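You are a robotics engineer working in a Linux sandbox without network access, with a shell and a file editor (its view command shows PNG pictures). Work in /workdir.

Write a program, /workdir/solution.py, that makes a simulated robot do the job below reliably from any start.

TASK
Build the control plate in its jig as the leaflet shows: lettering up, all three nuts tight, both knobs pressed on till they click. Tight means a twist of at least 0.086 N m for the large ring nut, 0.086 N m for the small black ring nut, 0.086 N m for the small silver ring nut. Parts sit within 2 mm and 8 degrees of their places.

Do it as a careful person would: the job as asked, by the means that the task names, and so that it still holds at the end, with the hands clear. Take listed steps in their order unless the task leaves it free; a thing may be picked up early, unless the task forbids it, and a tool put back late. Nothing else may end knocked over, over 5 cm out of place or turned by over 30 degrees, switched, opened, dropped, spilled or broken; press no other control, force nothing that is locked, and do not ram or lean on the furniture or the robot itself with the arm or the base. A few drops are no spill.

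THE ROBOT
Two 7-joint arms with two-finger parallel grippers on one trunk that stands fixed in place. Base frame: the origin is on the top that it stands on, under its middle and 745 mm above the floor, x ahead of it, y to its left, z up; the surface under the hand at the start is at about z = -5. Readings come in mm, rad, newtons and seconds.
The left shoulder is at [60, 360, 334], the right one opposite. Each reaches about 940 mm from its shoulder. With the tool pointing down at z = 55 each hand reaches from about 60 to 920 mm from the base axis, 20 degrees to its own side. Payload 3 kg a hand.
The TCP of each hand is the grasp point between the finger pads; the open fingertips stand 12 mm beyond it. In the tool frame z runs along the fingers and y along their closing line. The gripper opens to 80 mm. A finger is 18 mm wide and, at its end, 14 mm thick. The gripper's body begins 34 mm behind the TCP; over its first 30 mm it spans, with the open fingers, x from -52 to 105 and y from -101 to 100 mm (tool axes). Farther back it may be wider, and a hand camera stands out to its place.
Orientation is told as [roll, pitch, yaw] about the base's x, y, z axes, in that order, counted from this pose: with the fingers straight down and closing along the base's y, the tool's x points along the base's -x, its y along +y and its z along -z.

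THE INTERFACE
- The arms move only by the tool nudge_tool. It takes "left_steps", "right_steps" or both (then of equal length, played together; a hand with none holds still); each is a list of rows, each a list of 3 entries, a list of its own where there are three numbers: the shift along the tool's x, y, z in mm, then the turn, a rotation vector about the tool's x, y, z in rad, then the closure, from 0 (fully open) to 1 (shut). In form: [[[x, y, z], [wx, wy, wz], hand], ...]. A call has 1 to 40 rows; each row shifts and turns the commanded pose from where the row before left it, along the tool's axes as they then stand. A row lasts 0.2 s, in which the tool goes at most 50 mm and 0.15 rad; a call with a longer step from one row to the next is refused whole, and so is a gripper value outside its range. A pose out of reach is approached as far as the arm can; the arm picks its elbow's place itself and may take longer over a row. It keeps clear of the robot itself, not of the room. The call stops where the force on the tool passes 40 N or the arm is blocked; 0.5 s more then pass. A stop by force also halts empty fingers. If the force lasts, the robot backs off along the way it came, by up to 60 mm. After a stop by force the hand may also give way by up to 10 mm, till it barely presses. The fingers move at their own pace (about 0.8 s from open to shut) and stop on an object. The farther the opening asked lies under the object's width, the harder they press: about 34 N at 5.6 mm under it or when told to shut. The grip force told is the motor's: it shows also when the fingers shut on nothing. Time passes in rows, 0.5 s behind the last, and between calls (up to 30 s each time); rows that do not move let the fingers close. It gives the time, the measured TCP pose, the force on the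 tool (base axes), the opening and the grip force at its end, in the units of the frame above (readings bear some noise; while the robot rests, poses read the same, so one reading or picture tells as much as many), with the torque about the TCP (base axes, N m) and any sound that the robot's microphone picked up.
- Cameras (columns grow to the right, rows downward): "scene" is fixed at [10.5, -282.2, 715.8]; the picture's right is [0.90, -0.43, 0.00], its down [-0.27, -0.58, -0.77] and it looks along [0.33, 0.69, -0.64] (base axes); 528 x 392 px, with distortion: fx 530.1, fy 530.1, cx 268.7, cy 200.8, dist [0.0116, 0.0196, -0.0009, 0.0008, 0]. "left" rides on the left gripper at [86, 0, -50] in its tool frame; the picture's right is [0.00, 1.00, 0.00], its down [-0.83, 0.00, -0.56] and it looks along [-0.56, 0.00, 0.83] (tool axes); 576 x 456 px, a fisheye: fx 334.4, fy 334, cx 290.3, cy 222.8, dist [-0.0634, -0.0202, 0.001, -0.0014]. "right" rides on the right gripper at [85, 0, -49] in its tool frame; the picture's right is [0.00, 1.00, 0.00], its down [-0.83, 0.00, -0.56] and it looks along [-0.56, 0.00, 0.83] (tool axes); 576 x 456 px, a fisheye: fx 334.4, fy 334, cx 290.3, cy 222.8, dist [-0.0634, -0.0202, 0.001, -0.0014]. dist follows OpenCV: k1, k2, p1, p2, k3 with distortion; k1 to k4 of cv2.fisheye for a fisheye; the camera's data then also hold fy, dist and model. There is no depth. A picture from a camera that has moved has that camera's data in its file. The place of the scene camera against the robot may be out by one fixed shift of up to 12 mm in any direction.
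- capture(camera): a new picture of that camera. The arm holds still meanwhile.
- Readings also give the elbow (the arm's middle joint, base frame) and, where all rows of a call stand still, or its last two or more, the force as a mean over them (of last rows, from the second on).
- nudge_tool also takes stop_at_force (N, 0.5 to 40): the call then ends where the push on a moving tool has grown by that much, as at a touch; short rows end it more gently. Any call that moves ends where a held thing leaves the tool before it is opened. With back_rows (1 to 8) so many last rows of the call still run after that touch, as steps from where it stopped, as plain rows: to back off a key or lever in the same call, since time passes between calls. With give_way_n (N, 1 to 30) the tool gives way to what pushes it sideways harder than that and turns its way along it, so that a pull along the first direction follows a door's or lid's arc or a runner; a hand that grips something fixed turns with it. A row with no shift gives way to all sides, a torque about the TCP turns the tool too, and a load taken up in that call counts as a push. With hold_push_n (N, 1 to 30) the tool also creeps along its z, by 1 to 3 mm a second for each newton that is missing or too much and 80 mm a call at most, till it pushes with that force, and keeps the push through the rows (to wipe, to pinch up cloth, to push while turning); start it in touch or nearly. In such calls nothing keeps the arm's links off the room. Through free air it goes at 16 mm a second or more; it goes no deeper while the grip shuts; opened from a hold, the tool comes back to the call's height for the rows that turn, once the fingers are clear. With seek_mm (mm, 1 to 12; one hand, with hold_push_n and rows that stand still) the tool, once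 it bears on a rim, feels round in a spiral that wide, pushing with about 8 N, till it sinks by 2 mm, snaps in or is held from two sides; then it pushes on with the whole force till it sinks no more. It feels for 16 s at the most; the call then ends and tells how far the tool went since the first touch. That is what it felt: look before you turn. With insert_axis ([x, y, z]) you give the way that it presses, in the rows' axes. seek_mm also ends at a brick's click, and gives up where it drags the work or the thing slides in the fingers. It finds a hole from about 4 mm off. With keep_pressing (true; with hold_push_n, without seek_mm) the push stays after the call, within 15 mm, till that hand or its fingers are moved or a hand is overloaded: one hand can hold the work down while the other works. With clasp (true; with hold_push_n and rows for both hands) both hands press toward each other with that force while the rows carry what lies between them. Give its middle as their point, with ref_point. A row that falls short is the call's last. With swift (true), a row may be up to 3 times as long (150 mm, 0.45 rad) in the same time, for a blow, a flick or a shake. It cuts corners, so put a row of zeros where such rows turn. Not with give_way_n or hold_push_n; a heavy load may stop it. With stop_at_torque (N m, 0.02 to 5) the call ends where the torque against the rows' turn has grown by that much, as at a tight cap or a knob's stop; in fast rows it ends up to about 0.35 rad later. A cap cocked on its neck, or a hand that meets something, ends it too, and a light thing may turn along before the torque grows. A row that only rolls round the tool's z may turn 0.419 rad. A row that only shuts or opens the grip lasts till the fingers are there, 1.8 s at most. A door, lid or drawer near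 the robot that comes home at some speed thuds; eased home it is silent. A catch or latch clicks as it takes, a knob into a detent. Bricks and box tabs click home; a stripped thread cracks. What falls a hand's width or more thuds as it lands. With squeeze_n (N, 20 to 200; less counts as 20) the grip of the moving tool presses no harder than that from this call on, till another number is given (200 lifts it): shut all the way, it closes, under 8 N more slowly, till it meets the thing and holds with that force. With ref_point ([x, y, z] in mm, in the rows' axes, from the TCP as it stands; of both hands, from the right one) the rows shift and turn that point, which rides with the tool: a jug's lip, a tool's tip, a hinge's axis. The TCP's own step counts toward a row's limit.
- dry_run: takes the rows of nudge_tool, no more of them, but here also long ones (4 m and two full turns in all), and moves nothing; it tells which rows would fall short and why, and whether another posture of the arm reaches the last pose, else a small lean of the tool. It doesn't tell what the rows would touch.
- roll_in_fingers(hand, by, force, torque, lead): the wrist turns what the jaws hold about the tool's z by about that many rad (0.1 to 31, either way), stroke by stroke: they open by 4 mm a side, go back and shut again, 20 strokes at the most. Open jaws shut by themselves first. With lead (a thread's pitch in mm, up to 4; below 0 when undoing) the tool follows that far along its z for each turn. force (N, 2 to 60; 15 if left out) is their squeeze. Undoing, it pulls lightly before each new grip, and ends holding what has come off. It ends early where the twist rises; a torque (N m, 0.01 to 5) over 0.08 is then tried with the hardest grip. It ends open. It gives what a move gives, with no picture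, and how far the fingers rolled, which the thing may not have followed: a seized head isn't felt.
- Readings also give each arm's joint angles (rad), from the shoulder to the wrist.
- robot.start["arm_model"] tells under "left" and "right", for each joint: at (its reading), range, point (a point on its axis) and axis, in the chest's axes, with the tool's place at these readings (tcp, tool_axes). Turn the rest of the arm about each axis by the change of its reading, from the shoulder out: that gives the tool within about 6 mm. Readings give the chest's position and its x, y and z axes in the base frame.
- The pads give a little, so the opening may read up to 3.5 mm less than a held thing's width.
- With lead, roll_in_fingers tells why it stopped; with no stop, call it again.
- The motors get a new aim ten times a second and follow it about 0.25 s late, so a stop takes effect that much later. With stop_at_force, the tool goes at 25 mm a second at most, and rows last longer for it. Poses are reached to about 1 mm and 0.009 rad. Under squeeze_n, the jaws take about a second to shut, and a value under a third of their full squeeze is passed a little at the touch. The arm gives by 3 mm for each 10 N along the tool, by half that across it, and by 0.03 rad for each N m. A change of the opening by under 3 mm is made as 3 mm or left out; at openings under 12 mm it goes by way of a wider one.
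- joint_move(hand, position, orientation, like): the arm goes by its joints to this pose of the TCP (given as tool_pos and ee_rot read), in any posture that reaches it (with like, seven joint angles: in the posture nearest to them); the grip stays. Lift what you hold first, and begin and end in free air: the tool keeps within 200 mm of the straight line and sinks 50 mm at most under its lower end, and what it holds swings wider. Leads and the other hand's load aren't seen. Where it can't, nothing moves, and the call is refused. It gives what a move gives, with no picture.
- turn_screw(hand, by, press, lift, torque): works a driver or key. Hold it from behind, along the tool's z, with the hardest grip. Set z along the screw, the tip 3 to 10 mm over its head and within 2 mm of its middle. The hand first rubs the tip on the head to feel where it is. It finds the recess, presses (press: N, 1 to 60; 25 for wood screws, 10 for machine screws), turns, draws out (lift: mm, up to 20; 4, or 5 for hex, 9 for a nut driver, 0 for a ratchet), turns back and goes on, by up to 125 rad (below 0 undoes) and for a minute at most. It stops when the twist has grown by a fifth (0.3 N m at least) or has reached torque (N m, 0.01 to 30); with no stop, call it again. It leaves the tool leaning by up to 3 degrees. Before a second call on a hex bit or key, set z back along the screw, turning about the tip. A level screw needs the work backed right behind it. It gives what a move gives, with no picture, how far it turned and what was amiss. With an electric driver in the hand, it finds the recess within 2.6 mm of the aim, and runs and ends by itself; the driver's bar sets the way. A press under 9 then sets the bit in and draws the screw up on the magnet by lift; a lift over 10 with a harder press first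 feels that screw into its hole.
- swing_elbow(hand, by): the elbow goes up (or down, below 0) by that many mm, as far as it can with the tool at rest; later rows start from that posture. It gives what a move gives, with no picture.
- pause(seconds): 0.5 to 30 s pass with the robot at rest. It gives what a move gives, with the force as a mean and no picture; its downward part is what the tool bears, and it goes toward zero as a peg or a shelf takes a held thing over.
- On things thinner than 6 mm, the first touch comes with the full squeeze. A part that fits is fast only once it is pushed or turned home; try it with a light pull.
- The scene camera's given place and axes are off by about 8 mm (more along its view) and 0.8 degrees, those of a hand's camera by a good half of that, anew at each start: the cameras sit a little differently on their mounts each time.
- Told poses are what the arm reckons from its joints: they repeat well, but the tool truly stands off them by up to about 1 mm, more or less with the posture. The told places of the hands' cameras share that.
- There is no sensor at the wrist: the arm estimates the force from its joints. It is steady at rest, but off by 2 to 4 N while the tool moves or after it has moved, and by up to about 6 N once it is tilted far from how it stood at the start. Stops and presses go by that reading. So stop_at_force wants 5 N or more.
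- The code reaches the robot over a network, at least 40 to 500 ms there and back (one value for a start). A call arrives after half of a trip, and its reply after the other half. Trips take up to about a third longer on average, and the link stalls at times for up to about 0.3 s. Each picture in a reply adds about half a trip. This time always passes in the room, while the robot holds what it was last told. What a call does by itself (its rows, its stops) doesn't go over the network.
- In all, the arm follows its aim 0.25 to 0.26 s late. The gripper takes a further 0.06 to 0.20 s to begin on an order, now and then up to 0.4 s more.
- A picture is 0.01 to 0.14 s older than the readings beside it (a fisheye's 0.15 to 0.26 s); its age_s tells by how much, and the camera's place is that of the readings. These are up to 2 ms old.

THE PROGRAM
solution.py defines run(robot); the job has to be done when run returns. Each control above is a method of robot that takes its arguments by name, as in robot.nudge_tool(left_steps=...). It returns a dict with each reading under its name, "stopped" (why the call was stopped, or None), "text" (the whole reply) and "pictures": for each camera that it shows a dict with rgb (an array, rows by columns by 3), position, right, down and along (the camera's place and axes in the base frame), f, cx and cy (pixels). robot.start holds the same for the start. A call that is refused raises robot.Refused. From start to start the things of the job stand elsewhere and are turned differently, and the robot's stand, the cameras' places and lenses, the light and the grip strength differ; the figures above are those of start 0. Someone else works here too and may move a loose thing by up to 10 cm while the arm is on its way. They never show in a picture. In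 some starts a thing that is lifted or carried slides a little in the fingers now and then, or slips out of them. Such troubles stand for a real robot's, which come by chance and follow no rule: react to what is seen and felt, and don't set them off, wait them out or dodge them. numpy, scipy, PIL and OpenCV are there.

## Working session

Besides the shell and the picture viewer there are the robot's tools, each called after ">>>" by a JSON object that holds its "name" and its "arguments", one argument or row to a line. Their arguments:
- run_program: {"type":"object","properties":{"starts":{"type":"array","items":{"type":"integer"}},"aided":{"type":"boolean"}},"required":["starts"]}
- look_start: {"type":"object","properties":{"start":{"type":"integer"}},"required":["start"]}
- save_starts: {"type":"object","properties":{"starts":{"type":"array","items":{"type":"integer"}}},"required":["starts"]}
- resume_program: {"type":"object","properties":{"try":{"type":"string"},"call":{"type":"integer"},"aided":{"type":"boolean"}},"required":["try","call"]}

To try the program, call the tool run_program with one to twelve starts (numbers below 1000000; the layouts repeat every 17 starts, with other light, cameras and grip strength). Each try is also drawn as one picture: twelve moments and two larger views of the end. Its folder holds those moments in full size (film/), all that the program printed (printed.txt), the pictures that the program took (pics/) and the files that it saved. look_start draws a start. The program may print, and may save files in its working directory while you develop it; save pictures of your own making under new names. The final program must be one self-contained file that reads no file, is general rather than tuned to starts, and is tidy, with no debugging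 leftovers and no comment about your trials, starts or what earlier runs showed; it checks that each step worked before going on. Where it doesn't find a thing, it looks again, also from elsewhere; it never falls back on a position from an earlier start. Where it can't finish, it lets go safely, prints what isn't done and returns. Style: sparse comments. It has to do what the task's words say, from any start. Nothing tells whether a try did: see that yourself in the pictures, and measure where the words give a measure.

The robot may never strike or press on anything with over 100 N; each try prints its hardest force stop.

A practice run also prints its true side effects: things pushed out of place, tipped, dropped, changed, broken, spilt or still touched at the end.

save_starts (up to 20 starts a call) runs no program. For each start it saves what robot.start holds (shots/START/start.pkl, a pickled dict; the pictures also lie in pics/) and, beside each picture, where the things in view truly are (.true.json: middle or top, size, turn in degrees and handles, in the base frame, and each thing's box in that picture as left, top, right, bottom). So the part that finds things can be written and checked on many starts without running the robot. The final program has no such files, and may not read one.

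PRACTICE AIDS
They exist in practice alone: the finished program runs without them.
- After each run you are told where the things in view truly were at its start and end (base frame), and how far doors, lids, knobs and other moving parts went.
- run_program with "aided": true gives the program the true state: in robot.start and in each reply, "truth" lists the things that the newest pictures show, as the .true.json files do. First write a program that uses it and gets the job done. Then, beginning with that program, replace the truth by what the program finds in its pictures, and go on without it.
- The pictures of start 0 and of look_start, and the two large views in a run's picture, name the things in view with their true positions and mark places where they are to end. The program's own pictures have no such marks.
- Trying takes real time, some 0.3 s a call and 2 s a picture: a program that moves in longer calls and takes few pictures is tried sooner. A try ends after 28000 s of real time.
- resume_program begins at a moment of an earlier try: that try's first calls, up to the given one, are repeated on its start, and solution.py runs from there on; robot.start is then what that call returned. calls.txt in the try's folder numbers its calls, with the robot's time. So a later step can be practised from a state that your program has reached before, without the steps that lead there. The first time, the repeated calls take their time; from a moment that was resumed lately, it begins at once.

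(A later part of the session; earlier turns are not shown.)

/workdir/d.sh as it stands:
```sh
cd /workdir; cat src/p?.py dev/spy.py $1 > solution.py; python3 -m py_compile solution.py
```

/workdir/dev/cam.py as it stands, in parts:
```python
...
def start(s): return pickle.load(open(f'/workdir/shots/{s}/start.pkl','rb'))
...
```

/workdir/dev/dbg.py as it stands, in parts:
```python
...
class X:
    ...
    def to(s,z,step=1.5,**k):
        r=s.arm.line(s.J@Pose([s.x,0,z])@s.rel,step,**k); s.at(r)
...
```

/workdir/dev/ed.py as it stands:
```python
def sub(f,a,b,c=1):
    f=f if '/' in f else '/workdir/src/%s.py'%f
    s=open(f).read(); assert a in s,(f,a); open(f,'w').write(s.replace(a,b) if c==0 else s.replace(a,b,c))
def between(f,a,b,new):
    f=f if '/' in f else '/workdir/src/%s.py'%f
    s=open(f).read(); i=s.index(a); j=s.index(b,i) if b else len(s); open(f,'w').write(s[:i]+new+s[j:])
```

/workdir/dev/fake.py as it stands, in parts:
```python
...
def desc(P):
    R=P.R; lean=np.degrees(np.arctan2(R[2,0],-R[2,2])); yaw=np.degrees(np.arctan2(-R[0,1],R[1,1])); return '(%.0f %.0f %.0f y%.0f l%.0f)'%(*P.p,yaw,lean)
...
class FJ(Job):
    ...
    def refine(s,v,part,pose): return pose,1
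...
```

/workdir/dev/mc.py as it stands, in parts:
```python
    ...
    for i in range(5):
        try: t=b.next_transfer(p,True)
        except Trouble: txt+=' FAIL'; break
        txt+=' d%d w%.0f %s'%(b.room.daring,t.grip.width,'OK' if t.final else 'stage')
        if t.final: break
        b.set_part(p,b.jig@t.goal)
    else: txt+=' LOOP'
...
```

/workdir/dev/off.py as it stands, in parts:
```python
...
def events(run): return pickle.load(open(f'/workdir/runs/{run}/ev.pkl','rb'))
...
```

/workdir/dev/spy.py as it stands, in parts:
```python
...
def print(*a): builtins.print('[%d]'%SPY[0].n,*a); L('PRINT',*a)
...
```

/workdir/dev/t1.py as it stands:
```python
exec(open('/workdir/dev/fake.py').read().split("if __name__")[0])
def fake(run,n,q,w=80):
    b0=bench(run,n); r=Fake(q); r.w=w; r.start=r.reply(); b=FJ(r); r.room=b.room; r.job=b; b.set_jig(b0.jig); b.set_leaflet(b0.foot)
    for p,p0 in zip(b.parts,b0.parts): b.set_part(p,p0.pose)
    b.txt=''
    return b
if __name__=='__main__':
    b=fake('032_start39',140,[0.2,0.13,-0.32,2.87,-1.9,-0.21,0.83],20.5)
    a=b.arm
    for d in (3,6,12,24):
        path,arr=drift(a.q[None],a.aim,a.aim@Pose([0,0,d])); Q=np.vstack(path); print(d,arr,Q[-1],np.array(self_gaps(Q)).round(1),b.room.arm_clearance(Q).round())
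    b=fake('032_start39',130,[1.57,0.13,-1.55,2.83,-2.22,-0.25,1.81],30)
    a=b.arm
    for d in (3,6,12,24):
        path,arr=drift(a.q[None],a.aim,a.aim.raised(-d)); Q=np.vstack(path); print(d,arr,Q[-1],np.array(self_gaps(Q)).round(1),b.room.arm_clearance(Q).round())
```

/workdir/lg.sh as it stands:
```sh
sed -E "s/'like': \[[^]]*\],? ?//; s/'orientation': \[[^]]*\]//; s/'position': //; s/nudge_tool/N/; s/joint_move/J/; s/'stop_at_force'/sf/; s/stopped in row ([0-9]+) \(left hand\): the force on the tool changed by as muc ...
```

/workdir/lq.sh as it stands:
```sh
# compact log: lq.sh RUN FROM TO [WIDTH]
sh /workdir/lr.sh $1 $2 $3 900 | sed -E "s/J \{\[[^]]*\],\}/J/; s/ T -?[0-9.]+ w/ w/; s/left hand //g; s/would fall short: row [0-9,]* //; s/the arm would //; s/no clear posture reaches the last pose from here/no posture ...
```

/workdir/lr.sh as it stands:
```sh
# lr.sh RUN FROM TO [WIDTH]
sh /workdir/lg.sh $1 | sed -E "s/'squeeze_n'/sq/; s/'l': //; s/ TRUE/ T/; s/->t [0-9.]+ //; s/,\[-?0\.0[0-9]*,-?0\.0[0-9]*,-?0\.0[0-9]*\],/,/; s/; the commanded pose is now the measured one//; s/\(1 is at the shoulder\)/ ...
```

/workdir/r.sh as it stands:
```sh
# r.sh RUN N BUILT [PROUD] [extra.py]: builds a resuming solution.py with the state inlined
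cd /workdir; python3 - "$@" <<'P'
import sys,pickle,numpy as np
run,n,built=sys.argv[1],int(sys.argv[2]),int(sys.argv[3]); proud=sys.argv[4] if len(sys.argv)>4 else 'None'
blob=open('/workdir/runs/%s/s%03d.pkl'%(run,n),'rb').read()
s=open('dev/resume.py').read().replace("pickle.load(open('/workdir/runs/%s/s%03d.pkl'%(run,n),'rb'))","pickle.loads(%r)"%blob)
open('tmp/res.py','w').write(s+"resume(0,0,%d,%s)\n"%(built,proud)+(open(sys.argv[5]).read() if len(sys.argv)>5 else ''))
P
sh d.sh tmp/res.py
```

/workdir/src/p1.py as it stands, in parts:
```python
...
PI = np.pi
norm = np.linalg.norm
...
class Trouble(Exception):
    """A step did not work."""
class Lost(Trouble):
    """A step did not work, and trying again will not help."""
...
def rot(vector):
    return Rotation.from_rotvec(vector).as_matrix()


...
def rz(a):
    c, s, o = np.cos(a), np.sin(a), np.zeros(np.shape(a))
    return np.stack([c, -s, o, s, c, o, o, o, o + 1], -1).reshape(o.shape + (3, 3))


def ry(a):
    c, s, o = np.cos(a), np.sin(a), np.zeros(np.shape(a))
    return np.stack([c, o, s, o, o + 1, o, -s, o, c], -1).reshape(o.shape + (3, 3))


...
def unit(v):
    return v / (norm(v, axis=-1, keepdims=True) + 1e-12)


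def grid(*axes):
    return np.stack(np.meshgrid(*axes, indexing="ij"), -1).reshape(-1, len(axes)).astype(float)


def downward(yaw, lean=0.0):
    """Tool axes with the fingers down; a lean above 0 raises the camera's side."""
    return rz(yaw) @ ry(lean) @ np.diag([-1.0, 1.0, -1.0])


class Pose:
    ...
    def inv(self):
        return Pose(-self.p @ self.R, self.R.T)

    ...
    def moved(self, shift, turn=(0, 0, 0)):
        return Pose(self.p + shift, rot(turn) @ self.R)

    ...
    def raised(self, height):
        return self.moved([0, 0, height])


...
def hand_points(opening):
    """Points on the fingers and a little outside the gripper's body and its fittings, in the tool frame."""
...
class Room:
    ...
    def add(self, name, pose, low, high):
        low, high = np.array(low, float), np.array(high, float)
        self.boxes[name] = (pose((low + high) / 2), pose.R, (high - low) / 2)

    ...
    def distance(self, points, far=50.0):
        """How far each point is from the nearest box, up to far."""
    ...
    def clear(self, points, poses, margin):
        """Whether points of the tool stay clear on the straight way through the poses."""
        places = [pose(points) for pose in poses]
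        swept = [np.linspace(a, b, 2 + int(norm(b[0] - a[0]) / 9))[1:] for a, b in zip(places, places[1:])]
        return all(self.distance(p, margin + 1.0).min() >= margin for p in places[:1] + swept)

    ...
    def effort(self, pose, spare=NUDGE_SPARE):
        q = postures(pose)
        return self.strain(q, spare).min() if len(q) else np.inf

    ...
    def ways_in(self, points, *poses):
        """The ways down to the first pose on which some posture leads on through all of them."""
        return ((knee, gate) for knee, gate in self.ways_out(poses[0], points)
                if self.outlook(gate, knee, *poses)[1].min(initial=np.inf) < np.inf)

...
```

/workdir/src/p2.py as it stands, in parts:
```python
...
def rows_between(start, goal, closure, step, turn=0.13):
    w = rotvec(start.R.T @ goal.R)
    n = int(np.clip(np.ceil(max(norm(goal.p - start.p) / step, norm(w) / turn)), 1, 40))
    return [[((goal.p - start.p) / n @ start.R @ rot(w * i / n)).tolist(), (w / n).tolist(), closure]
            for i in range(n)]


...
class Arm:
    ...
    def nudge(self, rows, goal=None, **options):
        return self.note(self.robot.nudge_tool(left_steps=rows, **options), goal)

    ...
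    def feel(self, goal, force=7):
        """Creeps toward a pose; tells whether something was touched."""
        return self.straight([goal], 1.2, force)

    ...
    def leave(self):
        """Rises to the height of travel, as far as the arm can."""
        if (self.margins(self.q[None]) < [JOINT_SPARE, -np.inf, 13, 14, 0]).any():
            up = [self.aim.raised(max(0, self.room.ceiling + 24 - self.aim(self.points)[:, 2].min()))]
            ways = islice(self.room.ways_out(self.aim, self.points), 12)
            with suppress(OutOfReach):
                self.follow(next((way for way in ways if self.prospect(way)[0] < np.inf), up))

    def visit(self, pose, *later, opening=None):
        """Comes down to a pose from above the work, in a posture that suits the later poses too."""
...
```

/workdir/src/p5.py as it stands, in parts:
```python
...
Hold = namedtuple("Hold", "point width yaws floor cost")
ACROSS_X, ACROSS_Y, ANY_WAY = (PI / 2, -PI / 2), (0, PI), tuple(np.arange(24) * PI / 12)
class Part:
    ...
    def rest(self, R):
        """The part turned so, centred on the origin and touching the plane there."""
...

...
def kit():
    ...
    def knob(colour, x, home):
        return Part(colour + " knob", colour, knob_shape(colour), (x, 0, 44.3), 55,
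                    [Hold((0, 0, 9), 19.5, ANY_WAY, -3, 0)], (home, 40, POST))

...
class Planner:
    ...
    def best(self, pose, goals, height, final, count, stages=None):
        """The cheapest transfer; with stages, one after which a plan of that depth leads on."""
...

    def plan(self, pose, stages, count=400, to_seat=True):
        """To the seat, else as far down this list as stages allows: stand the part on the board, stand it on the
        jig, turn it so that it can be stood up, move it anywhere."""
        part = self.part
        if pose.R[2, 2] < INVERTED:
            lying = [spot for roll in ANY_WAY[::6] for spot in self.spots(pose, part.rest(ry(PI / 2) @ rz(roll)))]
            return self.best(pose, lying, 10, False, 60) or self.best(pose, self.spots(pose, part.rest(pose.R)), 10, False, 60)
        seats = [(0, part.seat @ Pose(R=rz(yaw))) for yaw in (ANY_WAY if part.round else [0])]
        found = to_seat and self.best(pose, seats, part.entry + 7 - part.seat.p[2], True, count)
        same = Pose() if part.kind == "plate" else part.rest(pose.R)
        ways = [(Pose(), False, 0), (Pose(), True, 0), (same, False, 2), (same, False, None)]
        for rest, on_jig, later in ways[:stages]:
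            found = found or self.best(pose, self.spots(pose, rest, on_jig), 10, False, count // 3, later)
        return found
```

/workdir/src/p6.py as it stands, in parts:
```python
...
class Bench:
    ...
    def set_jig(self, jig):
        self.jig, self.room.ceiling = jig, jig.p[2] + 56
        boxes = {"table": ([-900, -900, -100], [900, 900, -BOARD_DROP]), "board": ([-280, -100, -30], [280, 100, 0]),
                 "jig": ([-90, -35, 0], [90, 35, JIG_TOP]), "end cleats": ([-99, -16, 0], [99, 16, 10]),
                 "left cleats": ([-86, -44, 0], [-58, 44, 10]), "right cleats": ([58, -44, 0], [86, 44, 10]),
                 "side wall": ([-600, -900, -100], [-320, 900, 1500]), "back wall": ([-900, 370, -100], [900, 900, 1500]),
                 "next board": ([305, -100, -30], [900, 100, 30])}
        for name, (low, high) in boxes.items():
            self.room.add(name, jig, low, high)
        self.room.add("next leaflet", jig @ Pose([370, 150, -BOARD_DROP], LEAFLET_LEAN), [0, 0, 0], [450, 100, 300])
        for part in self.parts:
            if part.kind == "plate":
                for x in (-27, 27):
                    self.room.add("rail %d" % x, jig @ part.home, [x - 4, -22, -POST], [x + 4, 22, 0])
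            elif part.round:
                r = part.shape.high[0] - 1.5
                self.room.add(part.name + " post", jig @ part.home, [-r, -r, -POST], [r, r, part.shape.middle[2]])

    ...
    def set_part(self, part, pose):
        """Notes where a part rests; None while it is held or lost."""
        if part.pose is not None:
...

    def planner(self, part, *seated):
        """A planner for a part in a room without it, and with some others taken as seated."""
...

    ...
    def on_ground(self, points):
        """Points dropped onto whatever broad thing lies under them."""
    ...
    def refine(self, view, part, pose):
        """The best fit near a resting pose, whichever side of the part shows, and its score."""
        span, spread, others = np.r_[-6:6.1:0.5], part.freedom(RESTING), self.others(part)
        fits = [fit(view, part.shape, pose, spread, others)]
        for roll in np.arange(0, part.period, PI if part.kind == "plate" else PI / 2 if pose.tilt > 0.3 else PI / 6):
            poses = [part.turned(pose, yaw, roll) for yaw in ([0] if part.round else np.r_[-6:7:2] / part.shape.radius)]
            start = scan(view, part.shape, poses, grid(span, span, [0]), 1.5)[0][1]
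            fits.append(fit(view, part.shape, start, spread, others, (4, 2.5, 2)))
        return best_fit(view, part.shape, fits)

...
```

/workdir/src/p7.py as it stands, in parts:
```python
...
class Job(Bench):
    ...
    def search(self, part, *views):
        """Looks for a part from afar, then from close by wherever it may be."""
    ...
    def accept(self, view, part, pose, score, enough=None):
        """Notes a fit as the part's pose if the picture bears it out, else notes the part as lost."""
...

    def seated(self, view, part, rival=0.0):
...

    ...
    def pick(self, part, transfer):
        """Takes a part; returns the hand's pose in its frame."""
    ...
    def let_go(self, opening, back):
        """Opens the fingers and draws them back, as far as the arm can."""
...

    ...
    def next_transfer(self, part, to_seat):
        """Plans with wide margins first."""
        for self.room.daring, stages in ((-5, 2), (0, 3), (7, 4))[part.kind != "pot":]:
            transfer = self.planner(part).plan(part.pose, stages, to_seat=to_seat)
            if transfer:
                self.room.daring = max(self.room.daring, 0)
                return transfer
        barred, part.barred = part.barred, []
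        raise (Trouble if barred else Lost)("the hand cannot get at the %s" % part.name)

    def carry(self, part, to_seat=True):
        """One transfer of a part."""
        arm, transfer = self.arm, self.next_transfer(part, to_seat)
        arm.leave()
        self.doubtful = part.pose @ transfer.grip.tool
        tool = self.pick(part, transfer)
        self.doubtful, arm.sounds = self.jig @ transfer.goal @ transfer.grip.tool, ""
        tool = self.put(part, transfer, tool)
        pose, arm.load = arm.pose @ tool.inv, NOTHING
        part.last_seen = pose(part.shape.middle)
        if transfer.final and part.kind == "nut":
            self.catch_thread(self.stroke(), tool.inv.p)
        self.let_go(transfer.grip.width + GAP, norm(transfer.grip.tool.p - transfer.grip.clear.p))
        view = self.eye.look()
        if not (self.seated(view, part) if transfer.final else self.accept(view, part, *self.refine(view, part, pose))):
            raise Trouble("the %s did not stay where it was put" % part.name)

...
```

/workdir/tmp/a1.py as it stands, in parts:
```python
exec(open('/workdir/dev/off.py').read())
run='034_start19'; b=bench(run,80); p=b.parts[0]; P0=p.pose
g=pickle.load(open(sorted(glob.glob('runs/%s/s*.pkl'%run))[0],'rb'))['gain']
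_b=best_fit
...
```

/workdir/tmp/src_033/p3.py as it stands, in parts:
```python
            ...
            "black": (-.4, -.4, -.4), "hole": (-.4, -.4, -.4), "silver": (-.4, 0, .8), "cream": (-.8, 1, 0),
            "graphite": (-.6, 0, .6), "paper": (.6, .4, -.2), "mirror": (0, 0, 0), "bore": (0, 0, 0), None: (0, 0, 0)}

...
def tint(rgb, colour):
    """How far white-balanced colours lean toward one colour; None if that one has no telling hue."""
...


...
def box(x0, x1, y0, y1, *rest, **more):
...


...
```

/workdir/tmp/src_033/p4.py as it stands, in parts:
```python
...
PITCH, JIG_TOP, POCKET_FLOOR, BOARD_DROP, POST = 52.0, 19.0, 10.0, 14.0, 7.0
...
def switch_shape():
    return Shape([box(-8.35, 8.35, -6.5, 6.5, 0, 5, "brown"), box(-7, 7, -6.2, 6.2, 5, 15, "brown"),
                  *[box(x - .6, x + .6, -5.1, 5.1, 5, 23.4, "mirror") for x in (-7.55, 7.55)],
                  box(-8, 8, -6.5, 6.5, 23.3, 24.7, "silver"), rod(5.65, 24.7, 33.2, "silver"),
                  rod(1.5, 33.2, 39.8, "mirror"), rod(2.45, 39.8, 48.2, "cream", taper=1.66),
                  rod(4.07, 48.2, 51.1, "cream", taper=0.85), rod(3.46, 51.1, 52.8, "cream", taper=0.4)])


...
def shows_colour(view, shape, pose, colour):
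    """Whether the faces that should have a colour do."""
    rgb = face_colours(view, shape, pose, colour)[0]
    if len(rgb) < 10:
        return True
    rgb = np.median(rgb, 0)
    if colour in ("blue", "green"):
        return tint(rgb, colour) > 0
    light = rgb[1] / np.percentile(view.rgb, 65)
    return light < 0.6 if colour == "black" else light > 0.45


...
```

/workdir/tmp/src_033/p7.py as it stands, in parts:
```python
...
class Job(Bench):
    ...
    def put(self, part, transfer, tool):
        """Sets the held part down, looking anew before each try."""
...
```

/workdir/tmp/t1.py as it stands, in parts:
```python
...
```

```bash
cd /workdir && cat > tmp/e.py <<'E'
exec(open('dev/ed.py').read())
sub('p3','''"graphite": (-.6, 0, .6), "paper": (.6, .4, -.2), "mirror": (0, 0, 0), "bore": (0, 0, 0), None: (0, 0, 0)}''',
'''"graphite": (-.6, 0, .6), "paper": (.6, .4, -.2), "striped": (.8, -1.3, .2), "mirror": (0, 0, 0),
            "bore": (0, 0, 0), None: (0, 0, 0)}''')
sub('p4','''0, 5, "brown"), box(-7, 7, -6.2, 6.2, 5, 15, "brown"),''','''0, 5, "striped"), box(-7, 7, -6.2, 6.2, 5, 15, "striped"),''')
sub('p4','return tint(rgb, colour) > 0\n','return tint(rgb, colour) > -0.02\n')
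sub('p4','light < 0.6 if colour == "black" else light > 0.45','light < 0.45 if colour == "black" else light > 0.33')
sub('p6','''        for roll in np.arange(0, part.period, PI if part.kind == "plate" else PI / 2 if pose.tilt > 0.3 else PI / 6):
''','''        step = PI if part.kind == "plate" else PI / 2 if pose.tilt > 0.3 else PI / 6
        for roll in np.arange(-part.period / 2, part.period / 2, step):
''')
sub('p5','''[Hold((0, 0, 9), 19.5, ANY_WAY, -3, 0)], (home, 40, POST))''','''[Hold((0, 0, 9), 19.5, ANY_WAY, -3, 0), Hold((0, 0, 11), 19.5, ANY_WAY, 0.5, 2)], (home, 40, POST))''')
sub('p7','''        barred, part.barred = part.barred, []
        raise (Trouble if barred else Lost)("the hand cannot get at the %s" % part.name)
''','''        barred, part.barred = part.barred, []
        raise (Trouble if barred or self.drag(part) else Lost)("the hand cannot get at the %s" % part.name)

    def drag(self, part):
        """Draws a part toward open ground under the shut fingertips; tells whether there was a way to."""
        arm, way = self.arm, self.planner(part).way_to_drag(part.pose)
        if way:
            arm.visit(way[0].raised(12), *way, opening=0)
            self.set_part(part, None)
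            part.last_seen += way[1].p - way[0].p
            arm.feel(way[0].raised(-8))
            arm.nudge(rows_between(arm.aim, arm.aim.raised(-1.3), arm.closure, 1))
            arm.nudge(rows_between(*way, arm.closure, 2), stop_at_force=12)
            arm.nudge(rows_between(arm.aim, arm.aim.raised(12), arm.closure, 4))
        return bool(way)
''')
sub('p5','''    def plan(self, pose''','''    def way_to_drag(self, pose):
        """Where the shut fingers can bear on the part, and where they then take it; empty if there is no such way."""
        hull, centre, fingers = pose(self.part.shape.hull), pose(self.part.stature), hand_points(0)
        top = np.r_[centre[:2], hull[norm((hull - centre)[:, :2], axis=1) < 15, 2].max() + 12]
        margin, around = min(0, self.room.distance(hull).min()) - 0.5, rz(np.array(ANY_WAY))[:, :, 0]
        shifts = [s for s in 32 * around if self.room.clear(hull, [Pose(), Pose(s)], margin)]
        shifts.sort(key=lambda s: -self.room.distance(centre + s + 24 * around, 25.0).sum())
        starts = [Pose(top + offset, downward(yaw)) for offset in sorted(grid([-8, 0, 8], [-8, 0, 8], [0]), key=norm)
                  for yaw in ANY_WAY]
        ways = ((start, start.moved(shift)) for shift in shifts for start in starts)
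        return next((way for way in ways if self.room.clear(fingers, [way[0].raised(12), *way], 1) and self.effort(way[1]) < 12
                     and any(self.room.ways_in(fingers, way[0].raised(12), *way))), ())

    def plan(self, pose''')
sub('/workdir/dev/mc.py',"""except Trouble: txt+=' FAIL'; break""","""except Lost: txt+=' FAIL'; break
        except Trouble as e:
            b.set_part(p,P0.moved(p.last_seen-P0(p.shape.middle))); txt+=' drag>%s'%b.jig.inv(p.last_seen).round()
            b.set_part(p,p.pose.raised(b.on_ground(p.last_seen)[2]-p.pose(p.shape.corners)[:,2].min())); continue""")
sub('/workdir/dev/mc.py',"        try: t=b.next","        P0=p.pose\n        try: t=b.next")
E
python3 tmp/e.py; (timeout 570 python3 dev/mc.py 104 106 107 7 > tmp/o1.txt 2>&1 & timeout 570 python3 dev/mc.py 108 117 8 16 > tmp/o2.txt 2>&1; wait); cat tmp/o1.txt tmp/o2.txt
```

```text
104 lay11 black nut [ 61. -22.  22.] tilt0: drag>[ 62. -54.  22.] d0 w14 OK 9s
106 lay9 black knob [198.  32.  10.] tilt90: drag>[198.   0.  10.] d0 w20 stage d0 w20 OK 19s
107 lay1 cream knob [81. 23. 29.] tilt90: drag>[104.  44.  29.] drag>[106.  76.  10.] d0 w20 stage d0 w20 stage d0 w20 OK 69s
7 lay16 black knob [70. 19. 29.] tilt90: d0 w20 stage d0 w20 OK 10s
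108 lay0 toggle switch [-111.    2.    7.] tilt90: drag>[-137.  -15.    7.] d0 w16 stage d0 w13 OK 20s
117 lay2 toggle switch [-237.  -63.    7.] tilt90: FAIL 18s
8 lay12 cream knob [112.  58.  10.] tilt90: d7 w20 OK 149s
16 lay9 black knob [60. 59. 10.] tilt90: d0 w20 stage d0 w20 stage d0 w20 OK 105s
```

```bash
cd /workdir && cat > tmp/e.py <<'E'
exec(open('dev/ed.py').read())
sub('p5',''', Hold((0, 0, 11), 19.5, ANY_WAY, 0.5, 2)]''',''']''')
sub('p5','''        ways = [(Pose(), False, 0), (Pose(), True, 0), (same, False, 2), (same, False, None)]
''','''        # A nut or knob falls onto its base from a lean, so it need not be righted all the way.
        righting = unit(np.cross(pose.R[:, 2], [0, 0, 1])) * max(0, pose.tilt - 0.5)
        stood = part.rest(rot(righting) @ pose.R) if part.round else Pose()
        ways = [(stood, False, 0), (stood, True, 0), (same, False, 2), (same, False, None)]
''')
sub('p7','''        if not (self.seated(view, part) if transfer.final else self.accept(view, part, *self.refine(view, part, pose))):''',
'''        if part.round:
            pose = Pose(self.on_ground(pose.p))
        if not (self.seated(view, part) if transfer.final else self.accept(view, part, *self.refine(view, part, pose))):''')
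sub('/workdir/dev/mc.py',"b.set_part(p,b.jig@t.goal)","b.set_part(p,Pose(b.on_ground(b.jig(t.goal.p))) if p.round and t.goal.tilt<.6 else b.jig@t.goal)")
E
python3 tmp/e.py; (timeout 570 python3 dev/mc.py 106 107 7 97 115 25 26 34 35 43 44 > tmp/o1.txt 2>&1 & timeout 570 python3 dev/mc.py 8 16 98 52 53 61 62 70 71 > tmp/o2.txt 2>&1; wait); cat tmp/o1.txt tmp/o2.txt; cat dev/resume.py; ls runs/034_start29/s*.pkl runs/034_start28/s*.pkl
```

```text
106 lay9 black knob [198.  32.  10.] tilt90: drag>[198.   0.  10.] d0 w20 stage d0 w20 OK 13s
107 lay1 cream knob [81. 23. 29.] tilt90: drag>[104.  44.  29.] drag>[106.  76.  10.] d0 w20 stage d0 w20 OK 18s
7 lay16 black knob [70. 19. 29.] tilt90: d0 w20 stage d0 w20 OK 12s
97 lay2 black knob [131.   8.  10.] tilt90: d0 w20 stage d0 w20 OK 14s
115 lay10 black knob [ 35. -10.  46.] tilt90: d0 w20 stage d0 w20 stage d0 w20 OK 23s
25 lay8 black knob [249.  17.   9.] tilt0: d0 w20 OK 6s
26 lay14 cream knob [131.  71.  10.] tilt90: d0 w20 stage d0 w20 OK 9s
34 lay1 black knob [10. 96.  9.] tilt0: d0 w20 OK 6s
35 lay1 cream knob [123.  63.  10.] tilt90: d0 w20 stage d0 w20 OK 13s
43 lay8 black knob [193.  16.  10.] tilt90: d0 w20 stage d0 w20 OK 11s
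44 lay11 cream knob [141.  40.   9.] tilt0: d0 w20 OK 5s
8 lay12 cream knob [112.  58.  10.] tilt90: d0 w20 stage d0 w20 OK 9s
16 lay9 black knob [60. 59. 10.] tilt90: d0 w20 stage d0 w20 OK 9s
98 lay5 cream knob [56. 28. 28.] tilt180: d0 w20 stage d0 w20 stage d0 w20 stage d0 w20 stage d0 w20 stage LOOP 116s
52 lay16 black knob [76. 15. 46.] tilt90: d0 w20 stage d0 w20 OK 14s
53 lay12 cream knob [133.  43.   9.] tilt0: d0 w20 OK 6s
61 lay7 black knob [ 75. -13.  46.] tilt90: drag>[ 96. -36.  46.] drag>[111. -65.  10.] d0 w20 stage d0 w20 OK 20s
62 lay7 cream knob [211.  73.   9.] tilt0: d0 w20 OK 11s
70 lay10 black knob [199.  65.   9.] tilt0: d0 w20 OK 4s
71 lay16 cream knob [138.  15.  10.] tilt90: d0 w20 stage d0 w20 stage d0 w20 OK 16s

def resume(run,n,built,proud=None):
    s=pickle.load(open('/workdir/runs/%s/s%03d.pkl'%(run,n),'rb'))
    def survey(job):
        job.eye.told_mount,job.eye.mount,jig,foot=[Pose(*a) for a in s['cal']]
        job.eye.gain=s.get('gain',job.eye.gain); job.set_jig(jig); job.set_leaflet(foot)
        for i,(p,q) in enumerate(zip(job.parts,s['parts'])): job.set_part(p,q and Pose(*q)); p.proud=0 if i<built else proud if i==built else None
        for p in job.parts[:built]: job.room.place(p,jig@p.seat)
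    Job.survey=survey; b=Job.persist
    Job.persist=lambda job,step,part: None if job.parts.index(part)<built else b(job,step,part)
runs/034_start28/s034.pkl
runs/034_start28/s084.pkl
runs/034_start28/s1000.pkl
runs/034_start28/s1053.pkl
runs/034_start28/s130.pkl
runs/034_start28/s181.pkl
runs/034_start28/s241.pkl
runs/034_start28/s474.pkl
runs/034_start28/s708.pkl
runs/034_start28/s947.pkl
runs/034_start29/s024.pkl
runs/034_start29/s064.pkl
runs/034_start29/s106.pkl
runs/034_start29/s151.pkl
runs/034_start29/s192.pkl
```

```bash
cd /workdir && cat > tmp/x.py <<'E'
def _t(job,nut):
    raise Lost('enough')
Job.tighten=_t
E
sh r.sh 034_start29 192 4 None tmp/x.py
```

```text
(no output)
```

>>> {"name": "resume_program", "arguments": {
  "try": "034_start29",
  "call": 213,
  "aided": true
}}

```text
start 29: the program ran to its end; ended at 533 s after 104 calls; force stops 0; side effects: none; picture: runs/035_start29/film.png
truly, at the start (base frame, mm): toggle switch middle [253.0, 654.0, 32.0], turned -91.0 degrees; blue volume pot middle [397.0, 338.0, 28.0], turned 88.0 degrees; green tone pot middle [307.0, 287.0, 28.0], turned 3.0 degrees; brass control plate middle [352.0, 606.0, 14.0], turned -91.0 degrees; large ring nut middle [252.0, 269.0, 16.0], turned -91.0 degrees; small black ring nut middle [251.0, 217.0, 16.0], turned -91.0 degrees; black dome knob middle [337.0, 237.0, 22.0], turned -91.0 degrees; small silver ring nut middle [251.0, 165.0, 16.0], turned -91.0 degrees; cream dome knob middle [336.0, 181.0, 22.0], turned -91.0 degrees; double-coil pickup leaflet middle [544.0, -186.0, 124.0], turned -91.0 degrees; black bobbin middle [329.0, 47.0, 11.0], turned -91.0 degrees; bar magnet middle [344.0, -53.0, 14.0], turned -91.0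 degrees; control plate leaflet middle [548.0, 299.0, 124.0], turned -91.0 degrees; steel keeper bar middle [287.0, -52.0, 14.0], turned -91.0 degrees; alloy jig middle [299.0, 408.0, 15.0], turned -91.0 degrees; cream bobbin middle [259.0, 48.0, 11.0], turned -91.0 degrees
truly, at the end (base frame, mm): toggle switch middle [300.0, 460.0, 42.0], turned -93.0 degrees; blue volume pot middle [296.0, 408.0, 38.0], turned -91.0 degrees; green tone pot middle [295.0, 356.0, 38.0], turned -91.0 degrees; brass control plate middle [300.0, 408.0, 42.0], turned -91.0 degrees; large ring nut middle [300.0, 460.0, 50.0], turned -31.0 degrees; small black ring nut middle [251.0, 217.0, 16.0], turned -91.0 degrees; black dome knob middle [337.0, 237.0, 22.0], turned -91.0 degrees; small silver ring nut middle [251.0, 165.0, 16.0], turned -91.0 degrees; cream dome knob middle [336.0, 181.0, 22.0], turned -91.0 degrees; control plate leaflet middle [548.0, 299.0, 124.0], turned -91.0 degrees; alloy jig middle [299.0, 408.0, 15.0], turned -91.0 degrees; control plate work board middle [299.0, 408.0, 6.0], turned -91.0 degrees; double-coil pickup leaflet middle [544.0, -186.0, 124.0], turned -91.0 degrees; black bobbin middle [329.0, 47.0, 11.0], turned -91.0 degrees
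[6] Trying again: the large nut is not where it was.
[97] Stopped: enough. Not fitted: large nut, black nut, silver nut, black knob, cream knob.
[104] real 170 s
```

```bash
cd /workdir && sh lg.sh 035_start29 | grep -aE "##" | sed -E 's/\[np.float64.*\)\]//' | cut -c1-200; cat > tmp/x.py <<'E'
_bd=Job.build; DONE=set()
def _build(job,part):
    if part.name not in DONE:
        DONE.add(part.name); pl=job.planner(part)
        pt=(198,10,1) if 'black' in part.name else (112,20,1)
        goals=[(0,Pose(pt,rz(y))@part.rest(ry(1.15)@rz(r))) for y in ANY_WAY[::2] for r in ANY_WAY[::2]]
        t=pl.best(part.pose,goals,10,False,20); job.arm.leave(); tool=job.pick(part,t); job.put(part,t,tool); job.let_go(40,30)
        part.last_seen=job.jig(pt); job.search(part)
        if 'cream' in part.name: job.drag(part); raise Trouble('dragged')
    return _bd(job,part)
Job.build=_build
E
sh r.sh 034_start28 947 7 None tmp/x.py
```

```text
   ## PLAN large nut cost 5.3 w 18.3 dare 0 [ 0.  0. 13.] (252 269 25 y164 l-0) (300 460 55 y164 l-0) True [-52.   0.  37.] tilt 0
   ## NOTSEEN large nut c6 0.26 [256.7 268.5  12.2] yaw -93.7 tilt 0.0 TRUE [263.0,300.0,9.0] y38.0 t180 [6.0,12.0]
   ## PRINT Trying again: the large nut is not where it was.
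   ## resolve [19,28] 0.72 [263.  299.9   5. ] tilt 2
   ## seen large nut c19 0.72 [263.1 300.1   5. ] yaw -3.2 tilt 0.0 TRUE [263.0,300.0,9.0] y38.0 t180 [6.0,12.0]
   ## PLAN large nut cost 8.0 w 18.3 dare 0 [-2. -2. 13.] (261 298 18 y-138 l-0) (298 458 55 y-136 l0) True [-52.   0.  37.] tilt 0
   ## seen large nut c39 0.79 [262.6 299.8   4.6] yaw -6.1 tilt 0.0 TRUE [263.0,300.0,9.0] y38.0 t180 [6.0,12.0]
   ## in hand large nut [0.5,-0.0,0.1,-0.0,-0.0,-0.0]  TRUE [300.0,460.0,79.0] y44.0 t180 [76.0,82.0]
   ## jig [-0.2,0.2,-0.3,0.0,-0.0,-0.0] 0.9
   ## in hand large nut [0.0,-0.0,-0.0,-0.0,0.0,0.0]  TRUE [300.0,461.0,78.0] y44.0 t180 [75.0,81.0]
   ## jig [-0.2,0.4,-0.3,0.0,-0.0,-0.0] 0.9
   ## put large nut [-0.2,-0.1,6.8,-0.1,-0.3,0.2]
   ## jig [1.1,0.8,0.9,0.0,0.0,-0.3] 0.94
   ## over_seat large nut score 0.67 proud 4.5
   ## seen large nut c97 0.67 [300.8 458.9  47.4] yaw -91.1 tilt 0.1 TRUE [300.0,460.0,50.0] y-31.0 t180 [47.0,53.0]
   ## PRINT Stopped: enough. Not fitted: large nut,black nut,silver nut,black knob,cream knob.
   ## PRINT real 170 s
```

>>> {"name": "resume_program", "arguments": {
  "try": "034_start28",
  "call": 947,
  "aided": true
}}

```text
start 28: the program ran to its end; ended at 2202 s after 325 calls; force stops 1, the hardest at 40 N; side effects: none; picture: runs/036_start28/film.png
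truly, at the start (base frame, mm): toggle switch middle [249.0, 462.0, 35.0], turned -91.0 degrees; blue volume pot middle [393.0, 278.0, 31.0], turned -58.0 degrees; green tone pot middle [416.0, 411.0, 17.0], turned 119.0 degrees; brass control plate middle [348.0, 414.0, 17.0], turned -91.0 degrees; large ring nut middle [249.0, 77.0, 19.0], turned -91.0 degrees; small black ring nut middle [248.0, 25.0, 19.0], turned -91.0 degrees; black dome knob middle [334.0, 46.0, 25.0], turned -91.0 degrees; small silver ring nut middle [248.0, -27.0, 19.0], turned -91.0 degrees; cream dome knob middle [333.0, -10.0, 25.0], turned -91.0 degrees; control plate leaflet middle [571.0, 151.0, 128.0], turned -83.0 degrees; alloy jig middle [296.0, 216.0, 19.0], turned -91.0 degrees; control plate work board middle [296.0, 216.0, 9.0], turned -91.0 degrees
truly, at the end (base frame, mm): toggle switch middle [296.0, 268.0, 45.0], turned -94.0 degrees; green tone pot middle [291.0, 164.0, 41.0], turned -93.0 degrees; brass control plate middle [296.0, 216.0, 45.0], turned -90.0 degrees; large ring nut middle [296.0, 268.0, 49.0], turned -98.0 degrees; small black ring nut middle [295.0, 216.0, 49.0], turned -98.0 degrees; black dome knob middle [295.0, 216.0, 62.0], turned -110.0 degrees; small silver ring nut middle [295.0, 164.0, 49.0], turned -100.0 degrees; cream dome knob middle [295.0, 164.0, 62.0], turned 4.0 degrees; double-coil pickup leaflet middle [542.0, -377.0, 128.0], turned -91.0 degrees; alloy jig middle [295.0, 216.0, 19.0], turned -91.0 degrees; control plate leaflet middle [571.0, 151.0, 128.0], turned -83.0 degrees; control plate work board middle [296.0, 216.0, 9.0], turned -91.0 degrees; pickup base plate middle [288.0, -374.0, 34.0], turned -91.0 degrees;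 bar magnet middle [342.0, -245.0, 18.0], turned -91.0 degrees
[211] Trying again: dragged.
[325] real 471 s
```

```bash
cd /workdir && sh lg.sh 036_start28 | grep -aE "##|passed its" | sed -E 's/\[np.float64.*\)\]//' | cut -c1-200; sh lq.sh 036_start28 203 211; cat > tmp/x.py <<'E'
_ti=Job.tighten
def _t(job,nut):
    _ti(job,nut); raise Lost('enough')
Job.tighten=_t
E
sh r.sh 034_start29 192 4 None tmp/x.py
```

```text
   ## seen black knob c9 0.85 [333.8  45.1  16.4] yaw -90.7 tilt 0.0 TRUE [334.0,46.0,25.0] y-91.0 t0 [16.0,34.0]
   ## in hand black knob [1.1,0.0,-0.5,-0.0,-1.7,0.0]  TRUE [304.0,19.0,33.0] y-91.0 t66 [20.0,45.0]
   ## put black knob [0.0,-2.0,-1.0,-0.3,-0.1,-0.1]
   ## resolve [43,50] 0.94 [307.3  18.8  18.7] tilt 91
   ## seen black knob c43 0.93 [307.4  18.9  18.7] yaw 88.7 tilt 90.0 TRUE [298.0,19.0,19.0] y-91.0 t90 [9.0,28.0]
   ## PLAN black knob cost 0.5 w 19.5 dare 0 [-6. -0. 11.] (297 19 25 y-1 l-15) (329 94 26 y-32 l46) False [122.  34.   5.] tilt 29
   ## seen black knob c60 0.94 [307.6  18.5  18.5] yaw 88.9 tilt 90.0 TRUE [298.0,19.0,19.0] y-91.0 t90 [9.0,28.0]
   ## in hand black knob [-0.3,0.0,0.2,-0.0,-8.5,-0.0]  TRUE [324.0,96.0,33.0] y-122.0 t29 [20.0,45.0]
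   ## put black knob [-0.5,0.0,0.5,-0.0,-0.1,-0.0]
   ## seen black knob c85 0.7 [333.3  92.2   8.5] yaw -2.9 tilt 0.0 TRUE [332.0,92.0,18.0] y-122.0 t0 [9.0,27.0]
   ## PLAN black knob cost 1.3 w 19.5 dare 0 [ 0.  0. 15.] (333 92 23 y177 l0) (297 217 68 y179 l0) True [ 0.  0. 44.] tilt 0
   ## seen black knob c94 0.9 [332.4  91.2   9.2] yaw -2.9 tilt 0.0 TRUE [332.0,92.0,18.0] y-122.0 t0 [9.0,27.0]
   ## in hand black knob [0.1,-0.1,-0.1,0.0,-0.0,0.0]  TRUE [297.0,217.0,80.0] y-119.0 t0 [71.0,89.0]
   ## jig [0.6,-0.4,0.3,-0.0,0.0,-0.1] 0.82
   ## in hand black knob [0.0,-0.1,0.1,0.0,-0.0,-0.0]  TRUE [296.0,216.0,81.0] y-119.0 t2 [71.0,90.0]
   ## jig [0.5,-0.4,0.1,-0.0,0.0,-0.1] 0.84
   ## put black knob [1.1,-0.7,-1.5,-0.0,-2.9,-0.2]
   ## jig [0.3,-0.6,-0.1,0.0,0.0,-0.0] 0.9
   ## over_seat black knob score 0.80 proud 0.4
   ## seen black knob c143 0.8 [296.  215.8  53.6] yaw -90.8 tilt 0.3 TRUE [295.0,216.0,62.0] y-110.0 t0 [53.0,71.0]
   ## BUILT black knob TRUE [295.0,216.0,62.0] y-110.0 t0 [53.0,71.0]
   ## seen cream knob c153 0.81 [334.2 -10.7  16.2] yaw -93.6 tilt 0.0 TRUE [333.0,-10.0,25.0] y-91.0 t0 [16.0,34.0]
   ## in hand cream knob [4.4,0.0,-0.7,-0.0,-14.7,0.0]  TRUE [315.0,105.0,32.0] y0.0 t66 [19.0,45.0]
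   ## put cream knob [-0.4,-2.3,-1.0,-0.2,0.1,0.1]
   ## resolve [195,200] 0.74 [316.5 106.2  19. ] tilt 91
   ## seen cream knob c195 0.74 [316.5 106.2  19. ] yaw 81.9 tilt 90.0 TRUE [316.0,98.0,19.0] y1.0 t90 [9.0,28.0]
   ## PRINT Trying again: dragged.
   ## resolve [223,230] 0.73 [294.6  84.4  19.1] tilt 91
   ## seen cream knob c223 0.73 [294.5  84.4  19.1] yaw 81.2 tilt 90.0 TRUE [294.0,76.0,19.0] y1.0 t90 [9.0,28.0]
   ## PLAN cream knob cost -0.3 w 19.5 dare 0 [-6.  0. 11.] (295 74 25 y90 l-15) (224 52 26 y89 l46) False [166. -70.   5.] tilt 29
   ## seen cream knob c239 0.74 [294.2  83.6  19.6] yaw 180.0 tilt 90.0 TRUE [294.0,76.0,19.0] y1.0 t90 [9.0,28.0]
   ## in hand cream knob [-0.3,-0.0,-0.5,0.0,-0.0,0.0]  TRUE [224.0,47.0,31.0] y3.0 t28 [18.0,43.0]
   ## put cream knob [0.2,0.0,0.7,0.0,-0.0,0.2]
   ## seen cream knob c267 0.97 [224.3  52.4   9.2] yaw -2.9 tilt 0.0 TRUE [224.0,52.0,18.0] y3.0 t0 [9.0,27.0]
   ## PLAN cream knob cost 1.2 w 19.5 dare 0 [ 0.  0. 15.] (224 52 24 y72 l-0) (296 165 68 y74 l-0) True [52.  0. 44.] tilt 0
   ## seen cream knob c277 0.7 [224.3  51.3  10.2] yaw -2.9 tilt 0.0 TRUE [224.0,52.0,18.0] y3.0 t0 [9.0,27.0]
   ## in hand cream knob [-0.3,-0.1,-0.3,0.0,-0.0,0.0]  TRUE [295.0,165.0,79.0] y4.0 t0 [70.0,88.0]
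   ## jig [1.3,-1.1,0.8,0.0,0.0,-0.0] 0.84
   ## put cream knob [0.2,-0.4,0.9,0.2,-0.0,-0.2]
   ## jig [1.2,-0.9,1.0,0.0,0.0,-0.0] 0.81
   ## over_seat cream knob score 0.80 proud 1.4
   ## seen cream knob c310 0.8 [295.  163.3  55.7] yaw -90.8 tilt 0.1 TRUE [295.0,164.0,63.0] y4.0 t0 [54.0,72.0]
   ## jig [1.3,-1.0,0.8,0.0,-0.0,-0.1] 0.82
   ## over_seat cream knob score 0.82 proud 1.6
   ## seen cream knob c314 0.82 [294.9 163.3  55.8] yaw -90.8 tilt 0.1 TRUE [295.0,164.0,63.0] y4.0 t0 [54.0,72.0]
   ## BUILT cream knob TRUE [295.0,164.0,62.0] y4.0 t0 [53.0,71.0]
   ## PRINT real 471 s
203 J p [314.0,91.4,98.7] [-0.056,-0.004,-0.7] F [0.8,1.2,-1.0] w 0.0 22.3 q [0.69,0.02,0.14,2.82,0.18,0.29,-0.05]
204 J p [316.4,97.3,101.2] [0.002,0.0,0.006] F [0.3,0.4,-2.3] w 0.0 22.5 q [0.69,0.01,0.11,2.83,-0.0,0.31,0.81]
206 N {sf: 12,(13,[0.1,-0.1,48.7],1.0)} p [316.4,96.6,53.1] [0.0,0.002,-0.005] F [-0.5,1.0,-0.4] w 0.0 22.2 q [0.7,0.2,0.07,2.8,-0.09,0.15,0.86]
208 N {sf: 7,(17,[0.0,0.2,20.3],1.0)} p [316.5,97.1,40.4] [0.0,0.002,-0.005] F [0.8,0.0,-1.0] w 0.0 22.4 q [0.72,0.25,0.05,2.79,-0.11,0.11,0.87] TOUCH 14
209 N {(2,[-0.0,-0.0,1.3],1.0)} p [316.5,97.1,40.4] [0.0,0.0,-0.005] F [0.4,0.5,1.3] w 0.0 22.6 q [0.72,0.25,0.05,2.79,-0.11,0.11,0.87]
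210 N {sf: 12,(16,[22.6,-22.6,0.0],1.0)} p [294.4,75.4,40.5] [0.0,0.0,-0.003] F [2.9,0.0,2.4] w 0.0 22.3 q [0.81,0.25,0.05,2.79,-0.11,0.11,0.96]
211 N {(3,[0.0,0.0,-12.0],1.0)} p [294.1,74.9,51.4] [0.0,0.0,0.004] F [2.1,0.2,-1.0] w 0.0 21.6 q [0.79,0.2,0.07,2.79,-0.09,0.14,0.95]
   ## PRINT Trying again: dragged.
```

>>> {"name": "resume_program", "arguments": {
  "try": "034_start29",
  "call": 252,
  "aided": true
}}

```text
start 29: the program ran to its end; ended at 976 s after 284 calls; force stops 0; side effects: none; picture: runs/037_start29/film.png
truly, at the start (base frame, mm): toggle switch middle [253.0, 654.0, 32.0], turned -91.0 degrees; blue volume pot middle [397.0, 338.0, 28.0], turned 88.0 degrees; green tone pot middle [307.0, 287.0, 28.0], turned 3.0 degrees; brass control plate middle [352.0, 606.0, 14.0], turned -91.0 degrees; large ring nut middle [252.0, 269.0, 16.0], turned -91.0 degrees; small black ring nut middle [251.0, 217.0, 16.0], turned -91.0 degrees; black dome knob middle [337.0, 237.0, 22.0], turned -91.0 degrees; small silver ring nut middle [251.0, 165.0, 16.0], turned -91.0 degrees; cream dome knob middle [336.0, 181.0, 22.0], turned -91.0 degrees; double-coil pickup leaflet middle [544.0, -186.0, 124.0], turned -91.0 degrees; black bobbin middle [329.0, 47.0, 11.0], turned -91.0 degrees; bar magnet middle [344.0, -53.0, 14.0], turned -91.0 degrees; control plate leaflet middle [548.0, 299.0, 124.0], turned -91.0 degrees; steel keeper bar middle [287.0, -52.0, 14.0], turned -91.0 degrees; alloy jig middle [299.0, 408.0, 15.0], turned -91.0 degrees; cream bobbin middle [259.0, 48.0, 11.0], turned -91.0 degrees
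truly, at the end (base frame, mm): toggle switch middle [300.0, 460.0, 42.0], turned -94.0 degrees; blue volume pot middle [297.0, 408.0, 38.0], turned -91.0 degrees; green tone pot middle [295.0, 356.0, 38.0], turned -91.0 degrees; brass control plate middle [300.0, 408.0, 42.0], turned -91.0 degrees; large ring nut middle [300.0, 460.0, 46.0], turned 33.0 degrees; small black ring nut middle [251.0, 217.0, 16.0], turned -91.0 degrees; black dome knob middle [337.0, 237.0, 22.0], turned -91.0 degrees; small silver ring nut middle [251.0, 165.0, 16.0], turned -91.0 degrees; cream dome knob middle [336.0, 181.0, 22.0], turned -91.0 degrees; control plate leaflet middle [548.0, 299.0, 124.0], turned -91.0 degrees; alloy jig middle [299.0, 408.0, 15.0], turned -91.0 degrees; control plate work board middle [299.0, 408.0, 6.0], turned -91.0 degrees; double-coil pickup leaflet middle [544.0, -186.0, 124.0], turned -91.0 degrees; black bobbin middle [329.0, 47.0, 11.0], turned -91.0 degrees
[9] Trying again: the large nut is not where it was.
[277] Stopped: enough. Not fitted: large nut, black nut, silver nut, black knob, cream knob.
[284] real 590 s
```

```bash
cd /workdir && sh lg.sh 037_start29 | grep -aE "##|passed its" | sed -E 's/\[np.float64.*\)\]//' | grep -av "## jig" | cut -c1-200; grep -a -n "force stop\|hardest at\|passed its" runs/036_start28/log.txt | head -2 | cut -c1-600
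```

```text
   ## PLAN large nut cost 5.3 w 18.3 dare 0 [ 0.  0. 13.] (252 269 25 y164 l-0) (300 460 55 y164 l-0) True [-52.   0.  37.] tilt 0
   ## NOTSEEN large nut c9 0.29 [256.7 268.6  12.2] yaw -93.7 tilt 0.0 TRUE [263.0,300.0,9.0] y38.0 t180 [6.0,12.0]
   ## PRINT Trying again: the large nut is not where it was.
   ## resolve [22,31] 0.72 [263.1 300.    5.1] tilt 2
   ## seen large nut c22 0.71 [263.  300.1   5.1] yaw 0.0 tilt 0.0 TRUE [263.0,300.0,9.0] y38.0 t180 [6.0,12.0]
   ## PLAN large nut cost 7.4 w 18.3 dare 0 [ 0.  0. 13.] (263 300 18 y-135 l-0) (300 460 55 y-136 l0) True [-52.   0.  37.] tilt 0
   ## seen large nut c43 0.77 [262.7 299.5   4.8] yaw 0.0 tilt 0.0 TRUE [263.0,300.0,9.0] y38.0 t180 [6.0,12.0]
   ## in hand large nut [0.4,0.0,0.1,-0.0,-0.0,0.0]  TRUE [301.0,460.0,79.0] y37.0 t180 [76.0,82.0]
   ## put large nut [0.4,0.1,4.8,-0.1,0.1,-0.1]
   ## over_seat large nut score 0.63 proud 4.9
   ## seen large nut c83 0.63 [300.  459.7  46.5] yaw -91.0 tilt 0.2 TRUE [300.0,460.0,50.0] y-31.0 t180 [47.0,53.0]
   ## over_seat large nut score 0.70 proud 4.8
   ## seen large nut c90 0.7 [300.  459.6  46.9] yaw -91.0 tilt 0.1 TRUE [300.0,460.0,50.0] y-31.0 t180 [47.0,53.0]
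   ## over_seat large nut score 0.66 proud 3.1
   ## seen large nut c163 0.66 [300.3 459.6  45.3] yaw -91.0 tilt 0.0 TRUE [300.0,460.0,48.0] y-117.0 t180 [45.0,51.0]
   ## over_seat large nut score 0.71 proud 1.5
   ## seen large nut c230 0.71 [300.4 459.5  43.4] yaw -91.1 tilt 0.1 TRUE [300.0,460.0,47.0] y146.0 t180 [44.0,50.0]
   ## over_seat large nut score 0.63 proud 0.6
   ## seen large nut c277 0.63 [300.6 459.8  42.5] yaw -91.1 tilt 0.3 TRUE [300.0,460.0,46.0] y33.0 t180 [43.0,49.0]
   ## PRINT Stopped: enough. Not fitted: large nut,black nut,silver nut,black knob,cream knob.
   ## PRINT real 590 s
2:3 nudge_tool {'stop_at_force': 12, 'l': (5, [0.1, 0.1, -18.5], [0.0, 0.0, 0.0], 0.71)} ->t 1703.7 p [294.8, 164.1, 101.8] [0.003, 0.004, 0.26] F [0.7, 0.0, -1.8] T -0.13 w 22.9 0.0 q [-0.49, -0.56, 1.51, 2.91, 1.17, 0.62, 0.18] stops so far: 1, the hardest at 40 N
3:4 joint_move {'position': [288.744, 69.538, 124.714], 'like': [-0.451, -0.047, 1.307, 2.69, 0.44, 0.688, -1.016], 'orientation': [-0.287, -0.0, -1.495]} ->t 1707.0 p [289.0, 69.1, 124.7] [-0.284, -0.004, -1.497] F [0.7, 1.5, -1.5] T -0.13 w 22.9 0.0 q [-0.41, -0.04, 1.27, 2.69, 0.43, 0.68, -1.01] stops so far: 1, the hardest at 40 N
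```

```bash
cd /workdir && cat > tmp/a1.py <<'E'
exec(open('/workdir/dev/t1.py').read().split("if __name__==")[0])
run='034_start29'
b=fake(run,576,[0.2,-0.5,-0.32,2.5,0,1.3,0.],60)
p=b.parts[4]; b.set_part(p,Pose(*events(run)[-1][3]))
t0=time.time(); t=b.next_transfer(p,True); print(time.time()-t0,b.room.daring,t.final,desc(p.pose@t.grip.tool),desc(b.jig@t.goal@t.grip.tool),t.grip.tool.p,t.goal.tilt)
E
python3 tmp/a1.py; sh d.sh; rm -rf tmp/src_038; cp -r src tmp/src_038; df -h /workdir | tail -1; du -sh runs
```

```text
6.63604211807251 0 False (266 277 19 y-149 l-5) (371 277 19 y180 l11) [-0.008 -0.025 10.81 ] 0.5000000000004038
/dev/vda        252G  4.3G   77G   6% /
2.7G	runs
```

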